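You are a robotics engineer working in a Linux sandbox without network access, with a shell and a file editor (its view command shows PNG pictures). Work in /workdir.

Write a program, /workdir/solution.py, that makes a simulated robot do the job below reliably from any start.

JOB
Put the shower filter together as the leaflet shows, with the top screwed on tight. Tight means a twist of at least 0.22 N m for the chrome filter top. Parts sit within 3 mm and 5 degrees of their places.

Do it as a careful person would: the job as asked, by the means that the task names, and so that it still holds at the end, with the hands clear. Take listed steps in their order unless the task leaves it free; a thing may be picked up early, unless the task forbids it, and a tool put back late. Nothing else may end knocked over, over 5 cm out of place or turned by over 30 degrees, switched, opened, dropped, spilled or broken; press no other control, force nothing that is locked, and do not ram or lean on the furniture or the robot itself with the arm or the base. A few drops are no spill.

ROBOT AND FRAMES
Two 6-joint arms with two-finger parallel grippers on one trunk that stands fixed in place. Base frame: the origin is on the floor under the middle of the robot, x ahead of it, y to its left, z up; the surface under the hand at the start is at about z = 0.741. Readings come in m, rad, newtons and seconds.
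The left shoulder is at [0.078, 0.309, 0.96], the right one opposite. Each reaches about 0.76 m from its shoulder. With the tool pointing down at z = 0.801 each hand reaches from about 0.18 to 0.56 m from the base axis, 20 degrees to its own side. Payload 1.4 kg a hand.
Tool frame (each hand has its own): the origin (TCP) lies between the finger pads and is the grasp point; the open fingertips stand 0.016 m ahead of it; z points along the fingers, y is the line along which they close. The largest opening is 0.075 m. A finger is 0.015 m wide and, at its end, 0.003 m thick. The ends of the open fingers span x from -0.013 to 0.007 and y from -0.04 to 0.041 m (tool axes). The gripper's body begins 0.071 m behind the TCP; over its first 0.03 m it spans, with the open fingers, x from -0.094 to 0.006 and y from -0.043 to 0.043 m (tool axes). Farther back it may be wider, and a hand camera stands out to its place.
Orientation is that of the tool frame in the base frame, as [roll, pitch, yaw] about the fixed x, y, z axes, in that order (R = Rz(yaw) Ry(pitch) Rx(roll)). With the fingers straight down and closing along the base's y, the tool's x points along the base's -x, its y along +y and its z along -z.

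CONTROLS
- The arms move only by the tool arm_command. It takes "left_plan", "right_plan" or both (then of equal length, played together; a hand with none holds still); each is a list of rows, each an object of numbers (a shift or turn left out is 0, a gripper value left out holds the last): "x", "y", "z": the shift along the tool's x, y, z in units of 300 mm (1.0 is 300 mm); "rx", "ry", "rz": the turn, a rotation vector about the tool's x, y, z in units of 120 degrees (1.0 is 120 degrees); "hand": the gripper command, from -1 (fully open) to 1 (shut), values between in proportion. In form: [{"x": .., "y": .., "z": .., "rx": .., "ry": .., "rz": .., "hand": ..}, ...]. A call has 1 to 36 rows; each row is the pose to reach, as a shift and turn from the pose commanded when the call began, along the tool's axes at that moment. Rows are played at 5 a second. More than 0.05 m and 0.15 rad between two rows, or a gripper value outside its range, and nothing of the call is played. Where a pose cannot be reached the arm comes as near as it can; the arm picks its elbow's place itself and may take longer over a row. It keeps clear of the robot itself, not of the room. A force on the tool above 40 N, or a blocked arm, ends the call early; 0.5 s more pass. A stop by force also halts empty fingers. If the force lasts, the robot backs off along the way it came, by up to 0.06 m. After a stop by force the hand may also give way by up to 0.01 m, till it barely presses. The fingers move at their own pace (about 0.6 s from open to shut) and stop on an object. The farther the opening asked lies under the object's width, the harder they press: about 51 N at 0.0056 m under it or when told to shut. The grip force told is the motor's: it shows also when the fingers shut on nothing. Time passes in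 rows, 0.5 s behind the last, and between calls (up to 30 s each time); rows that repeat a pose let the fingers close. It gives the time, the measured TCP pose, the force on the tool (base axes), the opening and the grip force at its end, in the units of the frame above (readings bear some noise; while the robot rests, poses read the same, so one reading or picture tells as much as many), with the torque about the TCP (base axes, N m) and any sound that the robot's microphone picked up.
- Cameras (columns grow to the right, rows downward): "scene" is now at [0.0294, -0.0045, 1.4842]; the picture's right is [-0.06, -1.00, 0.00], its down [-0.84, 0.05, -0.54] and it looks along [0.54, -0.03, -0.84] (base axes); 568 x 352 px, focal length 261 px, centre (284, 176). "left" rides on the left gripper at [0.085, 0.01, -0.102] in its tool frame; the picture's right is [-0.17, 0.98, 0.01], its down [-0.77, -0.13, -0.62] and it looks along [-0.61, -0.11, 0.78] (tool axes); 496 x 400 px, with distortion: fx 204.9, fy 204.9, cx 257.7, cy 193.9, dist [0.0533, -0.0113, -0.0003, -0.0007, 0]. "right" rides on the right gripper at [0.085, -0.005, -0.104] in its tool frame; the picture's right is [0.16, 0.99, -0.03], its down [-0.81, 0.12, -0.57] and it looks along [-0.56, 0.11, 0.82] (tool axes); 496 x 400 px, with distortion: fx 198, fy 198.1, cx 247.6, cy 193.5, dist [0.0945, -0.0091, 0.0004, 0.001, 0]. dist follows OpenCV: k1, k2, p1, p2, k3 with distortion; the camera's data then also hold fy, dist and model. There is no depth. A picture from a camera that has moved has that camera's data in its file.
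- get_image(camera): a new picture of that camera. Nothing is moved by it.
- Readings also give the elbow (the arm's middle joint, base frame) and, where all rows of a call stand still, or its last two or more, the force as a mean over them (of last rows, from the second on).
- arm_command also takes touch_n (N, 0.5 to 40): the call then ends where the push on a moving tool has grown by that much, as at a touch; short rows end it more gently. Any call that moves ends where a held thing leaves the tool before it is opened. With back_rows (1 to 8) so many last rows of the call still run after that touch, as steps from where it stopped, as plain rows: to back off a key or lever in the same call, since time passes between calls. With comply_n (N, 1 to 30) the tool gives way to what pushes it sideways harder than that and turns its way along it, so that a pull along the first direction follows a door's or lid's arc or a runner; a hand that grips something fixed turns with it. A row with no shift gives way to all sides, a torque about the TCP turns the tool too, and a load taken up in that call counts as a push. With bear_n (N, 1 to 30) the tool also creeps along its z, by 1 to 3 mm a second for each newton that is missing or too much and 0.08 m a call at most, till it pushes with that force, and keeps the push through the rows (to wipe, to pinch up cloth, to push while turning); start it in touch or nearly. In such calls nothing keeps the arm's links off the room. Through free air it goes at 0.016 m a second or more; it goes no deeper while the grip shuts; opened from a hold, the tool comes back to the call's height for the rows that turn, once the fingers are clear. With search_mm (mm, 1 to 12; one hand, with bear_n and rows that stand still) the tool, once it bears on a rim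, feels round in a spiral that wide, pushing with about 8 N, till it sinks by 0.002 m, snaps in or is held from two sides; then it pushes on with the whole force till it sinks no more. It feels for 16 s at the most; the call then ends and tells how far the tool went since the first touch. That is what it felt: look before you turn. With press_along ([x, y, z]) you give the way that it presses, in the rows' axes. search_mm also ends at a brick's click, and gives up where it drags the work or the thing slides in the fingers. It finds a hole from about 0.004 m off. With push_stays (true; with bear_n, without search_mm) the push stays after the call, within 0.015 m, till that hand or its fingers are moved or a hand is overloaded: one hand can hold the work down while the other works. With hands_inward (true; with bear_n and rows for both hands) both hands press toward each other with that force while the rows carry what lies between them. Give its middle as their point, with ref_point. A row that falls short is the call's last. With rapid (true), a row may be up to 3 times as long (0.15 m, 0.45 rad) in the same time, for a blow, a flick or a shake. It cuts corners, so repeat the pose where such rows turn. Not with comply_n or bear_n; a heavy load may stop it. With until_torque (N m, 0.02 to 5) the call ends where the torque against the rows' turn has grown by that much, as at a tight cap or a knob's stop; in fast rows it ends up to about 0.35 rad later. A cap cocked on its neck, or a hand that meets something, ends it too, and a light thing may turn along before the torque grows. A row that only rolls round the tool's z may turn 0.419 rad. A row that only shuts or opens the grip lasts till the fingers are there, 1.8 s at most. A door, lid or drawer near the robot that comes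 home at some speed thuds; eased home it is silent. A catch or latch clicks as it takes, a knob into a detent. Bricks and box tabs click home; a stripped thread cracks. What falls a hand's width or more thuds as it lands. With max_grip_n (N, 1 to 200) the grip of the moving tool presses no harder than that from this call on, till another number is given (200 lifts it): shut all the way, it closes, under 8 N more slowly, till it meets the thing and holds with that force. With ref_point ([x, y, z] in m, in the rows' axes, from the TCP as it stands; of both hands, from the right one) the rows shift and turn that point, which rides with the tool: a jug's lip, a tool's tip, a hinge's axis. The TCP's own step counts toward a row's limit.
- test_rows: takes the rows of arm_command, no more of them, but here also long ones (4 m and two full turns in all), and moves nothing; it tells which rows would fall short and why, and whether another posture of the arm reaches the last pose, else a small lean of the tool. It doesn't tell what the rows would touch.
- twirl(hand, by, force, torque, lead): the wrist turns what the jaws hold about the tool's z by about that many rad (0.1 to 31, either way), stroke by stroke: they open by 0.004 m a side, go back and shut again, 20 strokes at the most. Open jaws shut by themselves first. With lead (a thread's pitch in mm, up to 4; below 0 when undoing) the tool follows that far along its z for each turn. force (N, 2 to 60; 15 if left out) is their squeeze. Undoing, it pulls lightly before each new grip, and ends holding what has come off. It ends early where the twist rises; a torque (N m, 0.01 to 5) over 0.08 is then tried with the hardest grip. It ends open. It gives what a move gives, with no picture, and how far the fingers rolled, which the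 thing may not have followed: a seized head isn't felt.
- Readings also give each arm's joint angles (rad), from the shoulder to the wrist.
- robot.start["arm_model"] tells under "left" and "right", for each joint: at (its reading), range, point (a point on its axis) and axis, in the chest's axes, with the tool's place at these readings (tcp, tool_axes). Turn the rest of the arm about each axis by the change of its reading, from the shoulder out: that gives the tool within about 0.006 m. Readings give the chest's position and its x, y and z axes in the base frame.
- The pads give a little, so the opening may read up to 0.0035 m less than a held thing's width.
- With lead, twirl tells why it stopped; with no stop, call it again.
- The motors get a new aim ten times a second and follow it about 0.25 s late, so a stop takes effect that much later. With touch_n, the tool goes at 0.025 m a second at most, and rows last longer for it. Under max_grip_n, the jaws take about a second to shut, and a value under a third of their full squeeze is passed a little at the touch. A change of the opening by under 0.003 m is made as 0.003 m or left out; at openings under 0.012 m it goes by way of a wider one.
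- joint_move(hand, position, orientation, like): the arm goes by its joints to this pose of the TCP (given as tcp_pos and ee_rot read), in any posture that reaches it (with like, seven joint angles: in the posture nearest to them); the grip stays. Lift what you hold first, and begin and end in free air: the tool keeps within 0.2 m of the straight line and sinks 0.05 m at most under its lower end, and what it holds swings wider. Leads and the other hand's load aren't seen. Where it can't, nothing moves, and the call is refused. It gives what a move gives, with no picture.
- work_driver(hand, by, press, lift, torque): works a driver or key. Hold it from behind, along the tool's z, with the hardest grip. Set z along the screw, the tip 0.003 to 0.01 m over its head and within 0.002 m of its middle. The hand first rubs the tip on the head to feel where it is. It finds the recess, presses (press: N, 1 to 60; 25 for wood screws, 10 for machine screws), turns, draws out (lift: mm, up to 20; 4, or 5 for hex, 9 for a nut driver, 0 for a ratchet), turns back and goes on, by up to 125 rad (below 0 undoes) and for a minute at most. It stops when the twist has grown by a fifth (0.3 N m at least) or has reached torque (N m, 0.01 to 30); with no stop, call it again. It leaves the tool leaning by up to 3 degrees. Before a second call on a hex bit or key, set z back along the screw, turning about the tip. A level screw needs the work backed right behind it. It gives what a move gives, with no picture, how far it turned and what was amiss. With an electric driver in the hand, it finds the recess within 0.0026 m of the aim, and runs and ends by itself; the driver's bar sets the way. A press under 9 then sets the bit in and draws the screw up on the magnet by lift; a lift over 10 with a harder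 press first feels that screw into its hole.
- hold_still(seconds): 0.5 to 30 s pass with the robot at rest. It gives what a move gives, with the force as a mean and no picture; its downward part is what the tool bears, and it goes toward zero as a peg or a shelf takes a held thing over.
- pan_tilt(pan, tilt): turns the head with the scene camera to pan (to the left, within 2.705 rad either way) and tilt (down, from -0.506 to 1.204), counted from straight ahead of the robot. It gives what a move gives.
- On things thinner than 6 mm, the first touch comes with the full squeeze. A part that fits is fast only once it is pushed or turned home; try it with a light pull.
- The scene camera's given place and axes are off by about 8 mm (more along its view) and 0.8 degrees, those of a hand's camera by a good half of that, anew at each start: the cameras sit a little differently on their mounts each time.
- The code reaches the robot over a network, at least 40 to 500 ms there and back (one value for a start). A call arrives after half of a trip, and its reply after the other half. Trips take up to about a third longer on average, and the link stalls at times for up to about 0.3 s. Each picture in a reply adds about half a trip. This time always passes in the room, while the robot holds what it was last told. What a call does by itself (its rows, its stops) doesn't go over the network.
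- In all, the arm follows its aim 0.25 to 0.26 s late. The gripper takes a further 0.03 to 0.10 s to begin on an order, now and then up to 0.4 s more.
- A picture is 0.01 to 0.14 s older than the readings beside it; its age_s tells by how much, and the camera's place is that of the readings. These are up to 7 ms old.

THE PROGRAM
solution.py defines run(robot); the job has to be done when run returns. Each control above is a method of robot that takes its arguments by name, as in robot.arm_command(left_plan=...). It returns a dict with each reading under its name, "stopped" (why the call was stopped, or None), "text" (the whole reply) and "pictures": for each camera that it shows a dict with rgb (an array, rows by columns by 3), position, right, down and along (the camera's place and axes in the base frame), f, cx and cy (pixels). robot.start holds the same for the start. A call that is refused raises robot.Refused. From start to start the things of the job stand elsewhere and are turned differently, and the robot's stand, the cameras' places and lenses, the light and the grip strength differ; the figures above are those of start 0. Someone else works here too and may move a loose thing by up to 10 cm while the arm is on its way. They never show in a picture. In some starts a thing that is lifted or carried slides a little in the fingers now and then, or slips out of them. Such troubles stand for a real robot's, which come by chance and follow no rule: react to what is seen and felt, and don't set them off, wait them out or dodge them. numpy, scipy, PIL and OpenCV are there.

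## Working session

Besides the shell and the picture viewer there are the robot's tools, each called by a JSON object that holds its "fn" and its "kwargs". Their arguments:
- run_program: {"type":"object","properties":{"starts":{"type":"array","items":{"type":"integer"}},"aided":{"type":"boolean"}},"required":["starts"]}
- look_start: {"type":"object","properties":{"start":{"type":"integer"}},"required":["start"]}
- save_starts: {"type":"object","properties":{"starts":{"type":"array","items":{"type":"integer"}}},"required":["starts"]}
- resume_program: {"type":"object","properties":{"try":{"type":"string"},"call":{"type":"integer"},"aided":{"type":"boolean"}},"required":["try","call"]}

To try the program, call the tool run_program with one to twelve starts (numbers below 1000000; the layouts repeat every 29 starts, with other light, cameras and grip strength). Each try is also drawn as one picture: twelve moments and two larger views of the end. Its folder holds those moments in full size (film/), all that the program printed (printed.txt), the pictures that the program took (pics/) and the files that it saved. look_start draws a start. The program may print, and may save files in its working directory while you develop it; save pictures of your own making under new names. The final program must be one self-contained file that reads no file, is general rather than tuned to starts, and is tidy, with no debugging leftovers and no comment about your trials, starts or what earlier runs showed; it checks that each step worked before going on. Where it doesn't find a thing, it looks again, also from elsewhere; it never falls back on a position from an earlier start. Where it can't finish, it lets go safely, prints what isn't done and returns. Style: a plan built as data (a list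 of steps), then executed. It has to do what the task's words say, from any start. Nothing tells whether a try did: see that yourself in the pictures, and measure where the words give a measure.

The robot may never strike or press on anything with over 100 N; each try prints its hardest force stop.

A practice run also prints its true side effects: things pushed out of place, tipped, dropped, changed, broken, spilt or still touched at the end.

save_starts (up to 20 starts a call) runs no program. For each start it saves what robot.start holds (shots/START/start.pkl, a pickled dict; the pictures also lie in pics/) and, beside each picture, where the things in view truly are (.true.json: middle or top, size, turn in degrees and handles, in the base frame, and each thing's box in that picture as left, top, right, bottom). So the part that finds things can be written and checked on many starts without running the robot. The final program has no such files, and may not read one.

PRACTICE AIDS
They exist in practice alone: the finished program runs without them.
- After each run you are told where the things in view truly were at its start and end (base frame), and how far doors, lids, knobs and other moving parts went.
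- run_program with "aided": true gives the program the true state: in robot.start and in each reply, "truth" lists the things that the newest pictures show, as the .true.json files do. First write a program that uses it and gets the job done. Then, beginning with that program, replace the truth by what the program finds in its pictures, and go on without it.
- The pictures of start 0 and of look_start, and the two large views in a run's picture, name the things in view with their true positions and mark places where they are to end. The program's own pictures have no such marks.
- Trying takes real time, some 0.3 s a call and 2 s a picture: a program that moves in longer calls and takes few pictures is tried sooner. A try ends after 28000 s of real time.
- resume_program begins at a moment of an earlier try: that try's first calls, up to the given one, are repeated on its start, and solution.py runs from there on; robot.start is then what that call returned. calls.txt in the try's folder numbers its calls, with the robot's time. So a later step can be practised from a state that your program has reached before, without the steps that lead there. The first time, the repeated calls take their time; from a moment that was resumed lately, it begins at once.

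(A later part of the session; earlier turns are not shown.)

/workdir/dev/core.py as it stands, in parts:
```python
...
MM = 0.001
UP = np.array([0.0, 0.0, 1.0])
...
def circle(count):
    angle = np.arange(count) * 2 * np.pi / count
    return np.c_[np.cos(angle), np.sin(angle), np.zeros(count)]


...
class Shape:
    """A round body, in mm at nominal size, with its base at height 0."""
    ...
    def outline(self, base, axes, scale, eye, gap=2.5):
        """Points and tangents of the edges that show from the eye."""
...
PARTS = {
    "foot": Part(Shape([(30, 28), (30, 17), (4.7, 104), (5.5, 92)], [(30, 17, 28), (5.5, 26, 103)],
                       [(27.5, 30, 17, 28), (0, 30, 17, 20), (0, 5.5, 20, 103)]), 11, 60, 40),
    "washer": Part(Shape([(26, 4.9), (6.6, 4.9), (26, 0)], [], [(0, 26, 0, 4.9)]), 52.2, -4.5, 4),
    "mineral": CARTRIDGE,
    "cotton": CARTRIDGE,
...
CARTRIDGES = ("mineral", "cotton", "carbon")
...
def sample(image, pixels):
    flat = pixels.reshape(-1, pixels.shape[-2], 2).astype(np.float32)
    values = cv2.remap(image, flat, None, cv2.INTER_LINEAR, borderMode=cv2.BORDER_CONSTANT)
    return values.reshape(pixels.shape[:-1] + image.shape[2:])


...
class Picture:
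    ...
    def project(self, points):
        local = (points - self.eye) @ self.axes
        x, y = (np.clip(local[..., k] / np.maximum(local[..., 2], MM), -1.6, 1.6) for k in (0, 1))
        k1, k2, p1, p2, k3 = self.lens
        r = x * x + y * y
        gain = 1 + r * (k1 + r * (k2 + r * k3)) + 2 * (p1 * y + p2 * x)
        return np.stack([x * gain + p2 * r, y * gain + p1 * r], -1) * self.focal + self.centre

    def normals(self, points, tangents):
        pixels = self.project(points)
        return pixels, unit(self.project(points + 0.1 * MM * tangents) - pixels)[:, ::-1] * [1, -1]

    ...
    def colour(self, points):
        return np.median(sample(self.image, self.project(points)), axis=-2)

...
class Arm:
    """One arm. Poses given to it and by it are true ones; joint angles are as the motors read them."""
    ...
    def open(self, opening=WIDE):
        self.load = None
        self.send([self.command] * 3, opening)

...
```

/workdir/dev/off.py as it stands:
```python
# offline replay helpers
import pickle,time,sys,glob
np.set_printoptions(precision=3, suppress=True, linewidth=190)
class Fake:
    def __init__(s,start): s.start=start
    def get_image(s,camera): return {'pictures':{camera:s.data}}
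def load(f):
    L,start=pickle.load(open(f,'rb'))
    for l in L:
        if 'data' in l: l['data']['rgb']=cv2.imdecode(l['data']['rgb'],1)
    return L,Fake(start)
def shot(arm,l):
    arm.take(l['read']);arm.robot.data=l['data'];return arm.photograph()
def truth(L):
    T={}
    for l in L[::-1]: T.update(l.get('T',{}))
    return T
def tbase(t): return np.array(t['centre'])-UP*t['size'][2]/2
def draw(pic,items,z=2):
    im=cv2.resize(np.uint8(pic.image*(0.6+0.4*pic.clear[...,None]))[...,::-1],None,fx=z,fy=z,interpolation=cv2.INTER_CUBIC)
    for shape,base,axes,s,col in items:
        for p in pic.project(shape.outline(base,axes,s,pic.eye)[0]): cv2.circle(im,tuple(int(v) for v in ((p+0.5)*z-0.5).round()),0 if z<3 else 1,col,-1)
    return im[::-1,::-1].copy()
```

View /workdir/view/top.png

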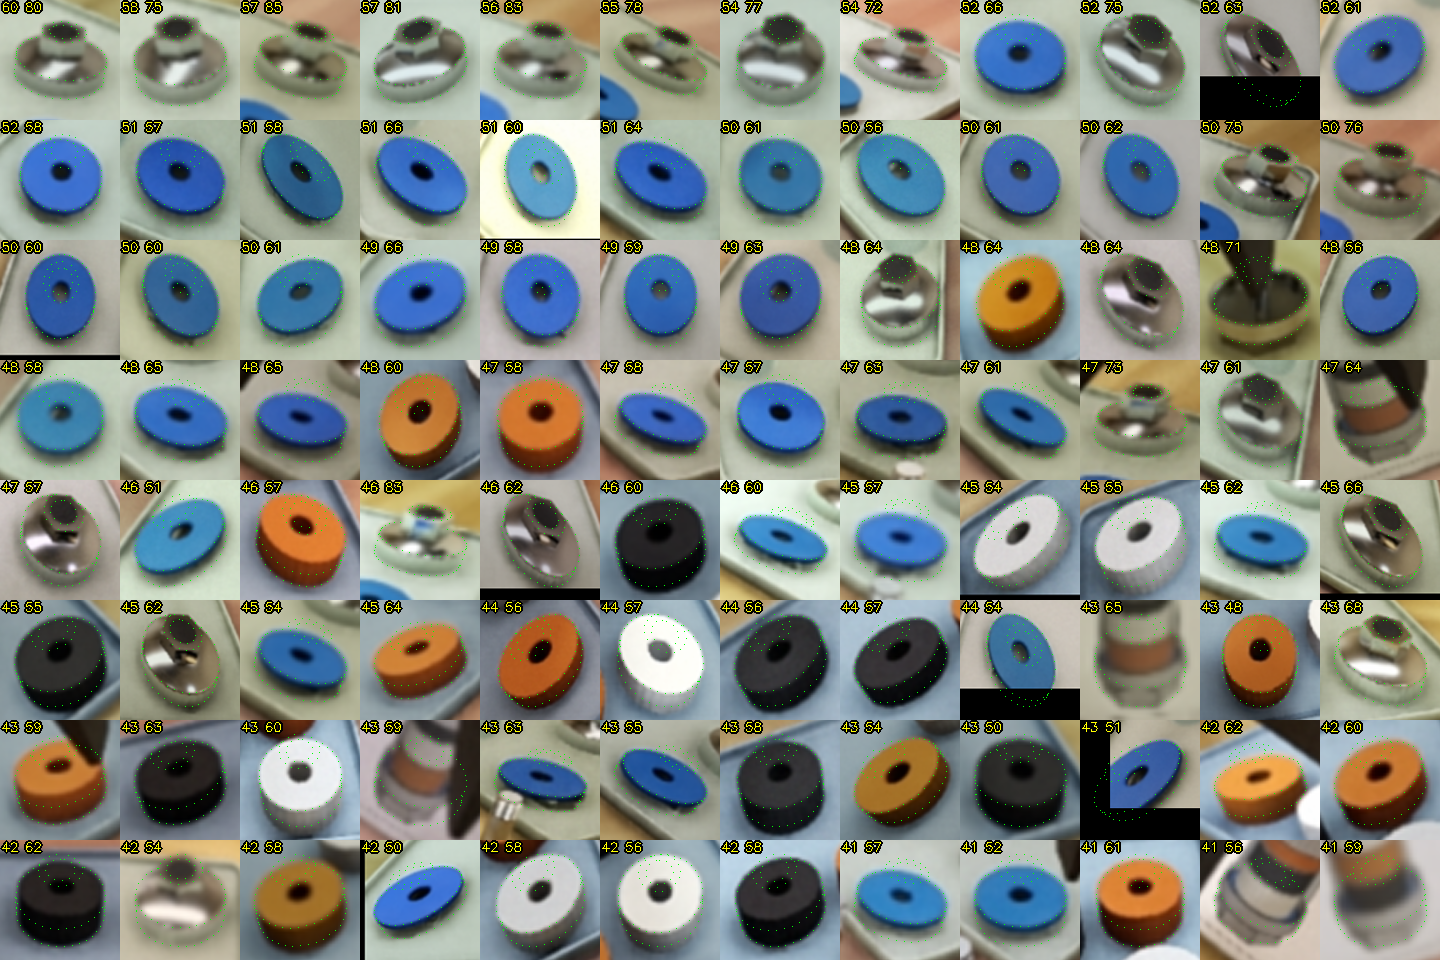

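View /workdir/view/shell.png

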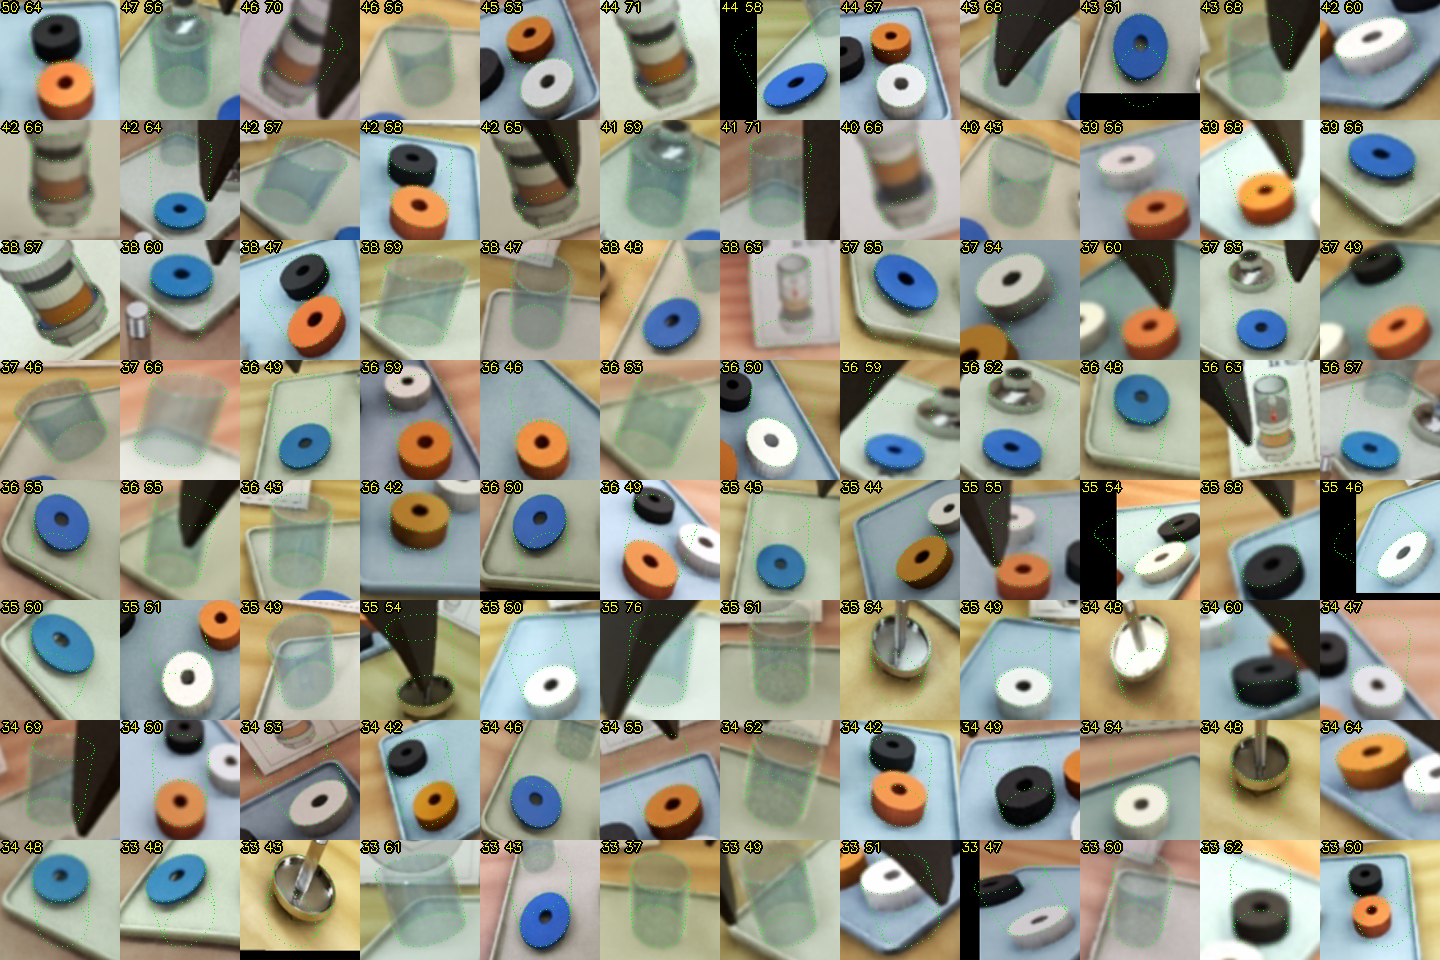

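View /workdir/view/foot.png

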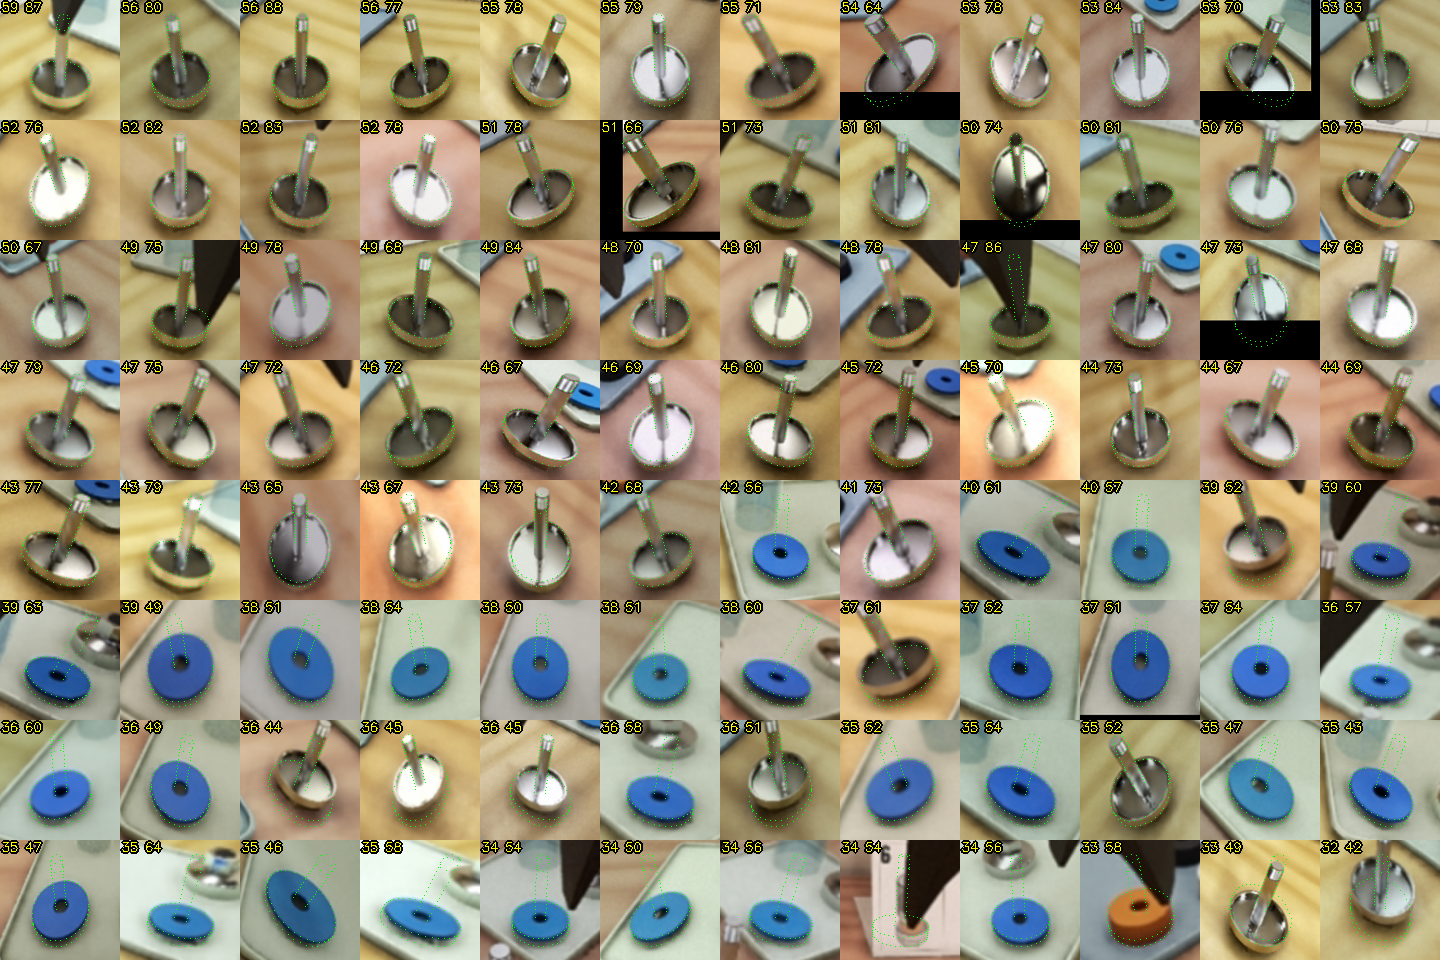

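```bash
cd /workdir; export OMP_NUM_THREADS=1 OPENBLAS_NUM_THREADS=1
cat > dev/ts3.py <<'E'
exec(open('dev/core.py').read());exec(open('dev/off.py').read())
R=pickle.load(open('dev/cand.pkl','rb'))
P={}
for s in range(12):
    L,rb=load(f'runs/021_start{s}/log.pkl');T=truth(L);A={h:Arm(rb,h) for h in('left','right')}
    for i,l in enumerate(L[1:]): P[s,i]=shot(A[l['cam']],l)
S={}
for r in R:
    p=P[r['s'],r['i']];m=r['m'];n=r['name']
    ok=r['d']<0.16 and (r['near']==n or n=='mineral' and r['near'] in CARTRIDGES)
    ring=lambda rad,z: m['base']+(rad*circle(16)+z*UP)@m['axes'].T*1.02*MM
    if m['shown']<0.8: continue
    if n in('washer','mineral') and r['sc2']>0.45:
        c=p.colour(ring(14,PARTS[n].shape.height))/r['white']
        k='blue' if c[2]>1.5*c[0] else 'orange' if c[0]>2*c[2] else 'dark' if c.max()<0.4 else 'light'
        v=sample(p.image,p.project(ring(14,PARTS[n].shape.height)))/r['white']
        S.setdefault((n,k,r['near'] if r['near'] in('foot','top') and r['d']<0.16 else ''),[]).append(np.r_[c,v.std(0).mean(),r['sc2'],m['support']])
    if n=='top' and ok and r['sc2']>0.3 and m['support']>0.55:
        S.setdefault(n,[]).append(np.r_[p.colour(ring(4,39))/r['white'],r['sc2'],m['support']])
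    if n=='shell' and r['sc2']>0.22:
        sh=Shape([],[(26.2,0,66)],[]);pts,tan=sh.outline(m['base'],m['axes'],1.02,p.eye);px,nn=p.normals(pts,tan)
        a,b=sample(p.image,px+3*nn),sample(p.image,px-3*nn);q=np.log((a+10)/(b+10))
        S.setdefault((n,bool(ok)),[]).append(np.r_[np.median(q,0),np.median(q[:,0]-q[:,2]),np.median(q[:,0]-q[:,1]),np.mean(abs(q[:,0]-q[:,1:].mean(1))>0.03),r['sc2'],m['support']])
for k,v in S.items(): print(k,len(v));print(np.percentile(v,[0,10,50,90,100],axis=0).round(2))
E
python3 dev/ts3.py
```

```text
('washer', 'light', '') 39
[[0.87 0.87 0.88 0.   0.51 0.67]
 [1.   1.01 1.02 0.   0.6  0.72]
 [1.06 1.08 1.08 0.   0.66 0.76]
 [1.15 1.2  1.26 0.01 0.71 0.8 ]
 [1.19 1.27 1.29 0.03 0.75 0.85]]
('washer', 'orange', '') 38
[[0.67 0.35 0.12 0.   0.47 0.55]
 [0.84 0.52 0.19 0.01 0.56 0.71]
 [1.   0.62 0.32 0.01 0.61 0.75]
 [1.1  0.69 0.37 0.03 0.67 0.78]
 [1.13 0.76 0.42 0.16 0.71 0.81]]
('washer', 'blue', '') 40
[[0.15 0.36 0.68 0.   0.5  0.68]
 [0.19 0.4  0.74 0.01 0.64 0.85]
 [0.26 0.52 0.93 0.01 0.7  0.92]
 [0.32 0.65 1.01 0.02 0.73 0.96]
 [0.37 0.68 1.04 0.13 0.74 0.97]]
('washer', 'dark', '') 41
[[0.11 0.1  0.1  0.   0.46 0.45]
 [0.17 0.16 0.16 0.   0.5  0.6 ]
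 [0.24 0.23 0.24 0.01 0.54 0.71]
 [0.29 0.28 0.28 0.07 0.58 0.74]
 [0.36 0.33 0.32 0.09 0.6  0.75]]
('mineral', 'orange', '') 40
[[0.6  0.36 0.12 0.   0.46 0.69]
 [0.84 0.53 0.19 0.01 0.67 0.93]
 [0.99 0.61 0.31 0.01 0.73 0.96]
 [1.1  0.69 0.37 0.03 0.74 0.97]
 [1.14 0.76 0.42 0.16 0.75 0.98]]
('mineral', 'dark', '') 39
[[0.17 0.16 0.16 0.   0.6  0.84]
 [0.19 0.19 0.19 0.   0.67 0.89]
 [0.24 0.25 0.26 0.01 0.71 0.93]
 [0.31 0.3  0.3  0.02 0.75 0.95]
 [0.37 0.34 0.32 0.02 0.75 0.96]]
('mineral', 'light', '') 48
[[0.58 0.44 0.32 0.   0.45 0.66]
 [0.79 0.65 0.47 0.   0.48 0.76]
 [1.05 1.06 1.08 0.01 0.63 0.84]
 [1.15 1.19 1.25 0.08 0.67 0.9 ]
 [1.19 1.28 1.29 0.09 0.69 0.94]]
('mineral', 'blue', '') 41
[[0.16 0.36 0.68 0.01 0.49 0.61]
 [0.2  0.4  0.75 0.01 0.54 0.65]
 [0.26 0.52 0.93 0.01 0.59 0.72]
 [0.32 0.64 1.01 0.02 0.68 0.78]
 [0.37 0.68 1.04 0.04 0.7  0.82]]
('shell', False) 250
[[-0.97 -1.12 -1.17 -1.03 -0.42  0.1   0.22  0.28]
 [-0.41 -0.35 -0.44 -0.11 -0.07  0.33  0.25  0.38]
 [-0.03 -0.04 -0.02  0.    0.    0.56  0.29  0.45]
 [ 0.07  0.06  0.11  0.09  0.05  0.85  0.36  0.54]
 [ 0.44  0.64  0.83  1.41  0.61  1.    0.5   0.71]]
top 27
[[0.13 0.12 0.11 0.36 0.56]
 [0.18 0.16 0.14 0.39 0.58]
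 [0.2  0.19 0.18 0.47 0.72]
 [0.25 0.22 0.21 0.57 0.82]
 [0.26 0.24 0.25 0.6  0.85]]
('shell', True) 35
[[-0.42 -0.3  -0.28 -0.28 -0.17  0.67  0.26  0.37]
 [-0.34 -0.24 -0.21 -0.14 -0.11  0.88  0.3   0.42]
 [-0.22 -0.16 -0.16 -0.09 -0.08  0.98  0.33  0.49]
 [-0.13 -0.05 -0.   -0.06 -0.06  1.    0.41  0.58]
 [-0.1  -0.01  0.12 -0.04 -0.04  1.    0.47  0.66]]
('washer', 'light', 'foot') 4
[[1.04 1.06 1.04 0.13 0.46 0.58]
 [1.05 1.07 1.05 0.13 0.46 0.59]
 [1.09 1.12 1.13 0.17 0.49 0.62]
 [1.15 1.19 1.32 0.2  0.52 0.65]
 [1.15 1.21 1.37 0.2  0.52 0.66]]
('washer', 'blue', 'top') 1
[[0.25 0.52 0.97 0.01 0.68 0.94]
 [0.25 0.52 0.97 0.01 0.68 0.94]
 [0.25 0.52 0.97 0.01 0.68 0.94]
 [0.25 0.52 0.97 0.01 0.68 0.94]
 [0.25 0.52 0.97 0.01 0.68 0.94]]
('washer', 'dark', 'foot') 1
[[0.29 0.26 0.18 0.05 0.5  0.59]
 [0.29 0.26 0.18 0.05 0.5  0.59]
 [0.29 0.26 0.18 0.05 0.5  0.59]
 [0.29 0.26 0.18 0.05 0.5  0.59]
 [0.29 0.26 0.18 0.05 0.5  0.59]]
```

```bash
cd /workdir; wc -c dev/p*.py dev/base.py; cat dev/p8.py; echo -------; cat dev/p6.py; echo ------; cat dev/p5.py
```

```text
 1110 dev/p1.py
  509 dev/p2.py
 3863 dev/p2lib.py
 1619 dev/p3.py
 1039 dev/p4.py
 1150 dev/p5.py
 1085 dev/p6.py
 1353 dev/p7.py
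  760 dev/p8.py
 2966 dev/base.py
15454 total
import re
def run(robot):
    R=TArm(robot,'right');L=TArm(robot,'left');first=True
    R.mv(np.array([0.32,-0.2,0.95]),tool_R(0.6,0.3),-0.3,0.03,1)
    for wx,az in ((0.32,1.5708),(0.32,1.3)):
      for th,h in ((0.8,0.04),(1.0,0.06),(1.2,0.09)):
        cup=np.array([wx,0,0.74+h]);RL=tool_R(-az,th)
        L.mv(cup+0.05*Z,RL,-0.6,0.03,0);L.mv(cup,RL,-0.6,0.02,1);L.say()
        for t in (0.44,0.6,0.8):
            ro=lambda a:tool_R(np.pi-az,t)@rotv([0,0,a]);c=cup-ro(0)[:,2]*0.105
            A=np.arange(-1.2,2.5,0.2);rows=[R.row(c-ro(0)[:,2]*0.06,ro(A[0]))]+[R.row(c,ro(a)) for a in A]
            tx=robot.test_rows(right_plan=rows)['text']
            print(az,th,t,R.kin.ik(c,ro(A[0]))[0][5].round(2),R.kin.ik(c,ro(A[-1]))[0][5].round(2),tx[:330])
-------
def run(robot):
  try:
    R=TArm(robot,'right');L=TArm(robot,'left')
    u=np.array([np.cos(1.2),-np.sin(1.2),0]);L.rel(np.array([0,0.07,0.01]))
    sync(R,R.p+0.04*Z,R.R)
    c=np.array([0.303,0.001,0.864]);R0=tool_R(R.yaw(c));ro=lambda a:R0@rotv([0,0,a])
    R.go(c+.01*Z,ro(-1.57),g=-0.2);R.go(c,step=0.01,fine=3)
    for k in range(9):
        R.go(g=1,hold=4,max_grip_n=200);op=R.open;F=20 if k<2 else 30
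        play(R,[pressed(R,c,ro(-1.57),F*j/5) for j in range(1,6)]);o=[]
        for a in np.linspace(-1.57,1.57,5)[1:]:
            play(R,[pressed(R,c,ro(a-0.785*(1-j/6)),F) for j in range(1,7)]);o+=['%d/%.2f'%(lag(R)[5]*1000,R.tq[2])]
        print(k,op,R.open,o,R.f,((R.true()[0]-c)*1000).round(1));T=snap(robot,L,'turn','top','foot')
        play(R,[pressed(R,c,ro(1.57-lag(R)[5]),F*j/5) for j in (5,4,3,2,1,0,0)])
        R.go(g=-0.2,hold=3);c=np.r_[T['top']['c'][:2],T['top']['foot_top_z'][1]+0.003]
        play(R,[pressed(R,c,ro(a),-4) for a in np.linspace(1.57,-1.57,24)]);R.go(c,ro(-1.57),fine=2)
    R.rel(0.08*Z)
  finally: pickle.dump(LOG,open('log.pkl','wb'))
------
def run(robot):
  try:
    R=TArm(robot,'right');L=TArm(robot,'left')
    sync(R,[0.30,-0.05,0.92],tool_R(0.8,.3))
    f=np.array([0.303,0.001,0.786])
    u=np.array([np.cos(1.2),-np.sin(1.2),0]);sync(L,np.r_[f[:2],.9]-0.16*u,tool_R(-1.2,0.8));L.go(np.r_[f[:2],.81]-0.14*u,tool_R(-1.2,0.8),g=-1)
    pick(robot,R,'top',np.array([0.466, -0.271, 0.7615]),0.1,0.0,20)
    z=thread2(robot,R,'top',f,0.1,0.90,0.837)
    snap(robot,L,'down top')
    R.rel(-0.016*Z,step=0.004);snap(robot,L,'down top','top')
    R.go(g=-1,hold=4);R.rel((0.88-R.p[2])*Z,step=0.015);T=snap(robot,R,'rel top','top','foot');snap(robot,L,'rel top')
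    c=np.r_[T['top']['c'][:2],T['top']['foot_top_z'][0]+0.012]
    R.go(c+0.04*Z,tool_R(R.yaw(f))@rotv([0,0,-1.0]),fine=2);R.go(c,step=0.01,fine=3);R.say()
    for k in range(6):
        R.go(g=1,hold=5,max_grip_n=20)
        R.take(robot.arm_command(right_plan=[{}]*2+[{'rz':0.2*k/2.0944} for k in range(1,11)],bear_n=10));R.say();snap(robot,L,'turn','top','foot')
        R.take(robot.arm_command(right_plan=[{'hand':-1}]*3+[{'rz':-0.2*k/2.0944} for k in range(1,11)]));R.say()
  finally: pickle.dump(LOG,open('log.pkl','wb'))
```

```bash
cd /workdir; cat dev/p7.py; echo ------; cat dev/p2lib.py; cat shots/3/pics/*scene.true.json | head -c 1500
```

```text
def run(robot):
  global VERB
  VERB=False
  try:
    R=TArm(robot,'right');L=TArm(robot,'left')
    sync(R,R.p+0.04*Z,R.R)
    b=np.array([0.301,0.0,0.734]);c=b+0.129*Z
    ro=lambda a,t=0:tool_R(1.5708,t)@rotv([0,0,a+1.5708-R.yaw(c)])
    R.go(c+.01*Z,ro(-1.57),g=-0.2);R.go(c,step=0.01,fine=3)
    R.go(g=1,hold=4,max_grip_n=200)
    t=0.72;ax=-ro(0,t)[:,2];cup=b+[0.02,0,0.05];c2=cup+ax*0.108
    R.go(c+0.022*Z);R.go(c2+0.008*Z,ro(-1.57,t),step=0.008)
    RL=tool_R(-1.5708,0.85);u=np.array([0,-1.,0])
    L.go(cup-0.09*u+0.03*Z,RL,g=-1);T=snap(robot,L,'cup','top','foot')
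    ax=(T['top']['c']-T['foot']['c']);ax/=np.linalg.norm(ax);cup=T['foot']['c']-ax*0.0315
    L.go(cup-0.05*u+0.01*Z,fine=2);L.go(cup-RL[:,2]*0.003,step=0.01,fine=2);snap(robot,L,'cup','top','foot');snap(robot,R,'cup');robot.get_image(camera='scene')
    L.go(g=1,hold=4,max_grip_n=200)
    c2=R.true()[0]
    for a in np.linspace(-1.57,1.97,19)[1:]:
        play(R,[pressed(R,c2,ro(a-0.197*(1-j/3),t),0) for j in range(1,4)]);T=snap(robot,L,'turn')
        print('%.2f lag %d tq %.2f left %.2f'%(a,lag(R)[5]*1000,R.tq@ax,L.tq@ax),R.f,L.f,R.open,L.open,T['top']['yaw'],T['foot']['yaw'],T['foot']['centre'],[l for l in R.r['text'].split('\n') if not l.startswith(("left_","right_","left j","right j","clock",'chest','head'))])
  finally: pickle.dump(LOG,open('log.pkl','wb'))
------
LOG=[]
def snap(robot,A,tag,*names):
    r=robot.get_image(camera=A.hand);out={}
    LOG.append(dict(tag=tag,hand=A.hand,pic=r['pictures'][A.hand],truth=r['truth'],read={k:v for k,v in A.r.items() if k not in('pictures','text','truth')}))
    for k in ('foot','washer','mineral','cotton','carbon','shell','top'):
        for t in r['truth']:
            if k in t['name']:
                out[k]=t;t['c']=np.array(t['centre'])
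                if k in names: print('   T',k,t['centre'],'yaw',t['yaw'],'tilt',t['tilt'],t['foot_top_z'])
    return out
W=np.array([0.31,0,0.837])
def watch(A,f):
    y=A.yaw(f);u=np.array([np.cos(y),np.sin(y),0]);A.go(np.r_[f[:2],0.84]-0.125*u,tool_R(y,0.7),g=-1)
def move_foot(robot,R):
    f=np.array([0.43,-0.014,0.837])
    R.go(f+0.04*Z,tool_R(R.yaw(f),0.1),g=0,fine=1)
    R.go(f-0.025*Z,fine=3,step=0.015)
    R.go(g=1,hold=5)
    R.rel(0.025*Z)
    R.go(W-0.002*Z,tool_R(R.yaw(W),0.1),step=0.015)
    R.rel(-0.033*Z,step=0.006)
    R.go(g=0,hold=4)
    R.rel(0.1*Z,step=0.02)
    return snap(robot,R,'foot','foot')['foot']['c']
def pick(robot,A,name,c,lean,ahead,n=20):
    Rt=tool_R(A.yaw(c),lean);p=c-Rt[:,2]*ahead
    A.go(p+0.1*Z,Rt,g=-1);A.go(p+0.04*Z,fine=1);snap(robot,A,'over '+name)
    A.go(p+0.005*Z,step=0.01);A.go(p,fine=3)
    A.go(g=1,hold=6,max_grip_n=n);snap(robot,A,'grip '+name,name)
    A.go(np.r_[p[:2],0.93]-[0.03,0,0]);snap(robot,A,'lift '+name,name)
def approach(A,cp,cR):
    lat=cR[:,1]
    rows=[A.row(cp+[0,0,0.03]+lat*0.012,cR)]*2+[A.row(cp+[0,0,0.03*k]+lat*0.012*l,cR) for k,l in((.75,.6),(.5,.2),(.25,0),(0,0),(0,0))]
    A.take(A.robot.arm_command(**{A.hand+'_plan':rows}));A.cp=cp.copy();A.cR=cR
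def thread(robot,A,B,name,f,lean,z,tries=6):
    A.go(np.r_[f[:2],z+0.02],tool_R(A.yaw(f),lean));cp=A.cp-0.005*Z
    for k in range(tries):
        approach(A,cp,A.cR);T=snap(robot,A,'hover '+name);e=T['foot']['c']-T[name]['c'];e[2]=T['foot']['foot_top_z'][1]+0.004-T[name]['foot_top_z'][0]
        print('hover err',e*1000,'tilt',T[name]['tilt'])
        if np.abs(e[:2]).max()<0.0015 and abs(e[2])<0.004:
            snap(robot,B,'hover '+name);z0=T[name]['c'][2];p0=A.p
            A.rel(-0.016*Z,step=0.004);T=snap(robot,B,'peck '+name,name,'foot');print('   moved',(A.p-p0)*1000)
            if T[name]['foot_top_z'][0]<0.833: return True
            A.rel(0.03*Z)
        cp=cp+e
    return False
def probe(A,p,R):
    r=A.robot.test_rows(**{A.hand+'_plan':[A.row(np.array(p),R)]});return r['text']
def sync(A,p,R):
    r=A.robot.joint_move(hand=A.hand,position=[float(v) for v in p],orientation=[float(v) for v in Rot.from_matrix(R).as_euler('xyz')]);A.take(r);A.cp=np.array(p,float);A.cR=R;A.say()
def thread2(robot,A,name,f,lean,z,zc,tries=6,depth=0.004,Rt=None):
    A.go(np.r_[f[:2],z],tool_R(A.yaw(f),lean) if Rt is None else Rt);T=snap(robot,A,'high '+name);cp=A.cp+np.r_[(T['foot']['c']-T[name]['c'])[:2],zc+0.004-T[name]['foot_top_z'][0]]
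    for k in range(tries):
        approach(A,cp,A.cR);T=snap(robot,A,'hover '+name);e=T['foot']['c']-T[name]['c'];e[2]=zc+0.004-T[name]['foot_top_z'][0]
        print('hover err',e*1000,'tilt',T[name]['tilt'])
        if np.abs(e[:2]).max()<0.0015 and abs(e[2])<0.004:
            p0=A.p
            A.rel(-0.016*Z,step=0.004);T=snap(robot,A,'peck '+name,name);print('   moved',(A.p-p0)*1000)
            if T[name]['foot_top_z'][0]<zc-depth: return T[name]['foot_top_z'][0]
            A.rel(0.03*Z)
        cp=cp+e
    raise Exception('no')
KQ=np.array([80,80,80,10,10,10.])
def play(A,poses,g=None,**kw):
    A.take(A.robot.arm_command(**{A.hand+'_plan':[A.row(p,R,g) for p,R in poses]},**kw));A.cp,A.cR=poses[-1]
    if A.r['stopped']: A.say()
def pressed(A,p,R,F):
    cp,cR=A.toread(p,R);q=A.kin.ik(cp,cR,A.q)[0];J=A.kin.fk(q,True)[2];return A.kin.fk(q-F*J[2]/KQ)
def lag(A): return A.kin.ik(A.cp,A.cR,A.q)[0]-A.kin.ik(A.p,A.R,A.q)[0]
{"time_s": 0.0, "things": [{"name": "chrome filter foot", "centre": [0.461, 0.029, 0.799], "size": [0.062, 0.062, 0.107], "yaw": 6.0, "tilt": 0, "foot_top_z": [0.746, 0.853], "box": [311, 225, 329, 250]}, {"name": "blue sealing washer", "centre": [0.527, -0.159, 0.761], "size": [0.054, 0.054, 0.005], "yaw": 86.0, "tilt": 0, "foot_top_z": [0.759, 0.764], "box": [369, 230, 385, 245]}, {"name": "carbon cartridge", "centre": [0.545, 0.235, 0.763], "size": [0.046, 0.046, 0.022], "yaw": -12.0, "tilt": 0, "foot_top_z": [0.752, 0.774], "box": [266, 202, 276, 215]}, {"name": "mineral cartridge", "centre": [0.432, 0.272, 0.763], "size": [0.046, 0.046, 0.022], "yaw": -157.0, "tilt": 0, "foot_top_z": [0.752, 0.774], "box": [243, 224, 256, 238]}, {"name": "cotton cartridge", "centre": [0.522, 0.305, 0.763], "size": [0.046, 0.046, 0.022], "yaw": -135.0, "tilt":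 0, "foot_top_z": [0.752, 0.774], "box": [245, 205, 257, 215]}, {"name": "clear filter shell", "centre": [0.54, -0.256, 0.786], "size": [0.054, 0.054, 0.068], "yaw": -176.0, "tilt": 0, "foot_top_z": [0.752, 0.82], "box": [397, 225, 422, 249]}, {"name": "chrome filter top", "centre": [0.631, -0.244, 0.771], "size": [0.061, 0.061, 0.038], "yaw": 128.0, "tilt": 0, "foot_top_z": [0.752, 0.79], "box": [392, 210, 411, 227]}, {"name": "blue cartridge tray", "centre": [0.494, 0.239, 0.752], "size": [0.189, 0.189, 0.013], "yaw": -74.0, "tilt": 0, "foot_top_z": [0.746, 0.759], "box": [236, 199, 291, 244]}]}
```

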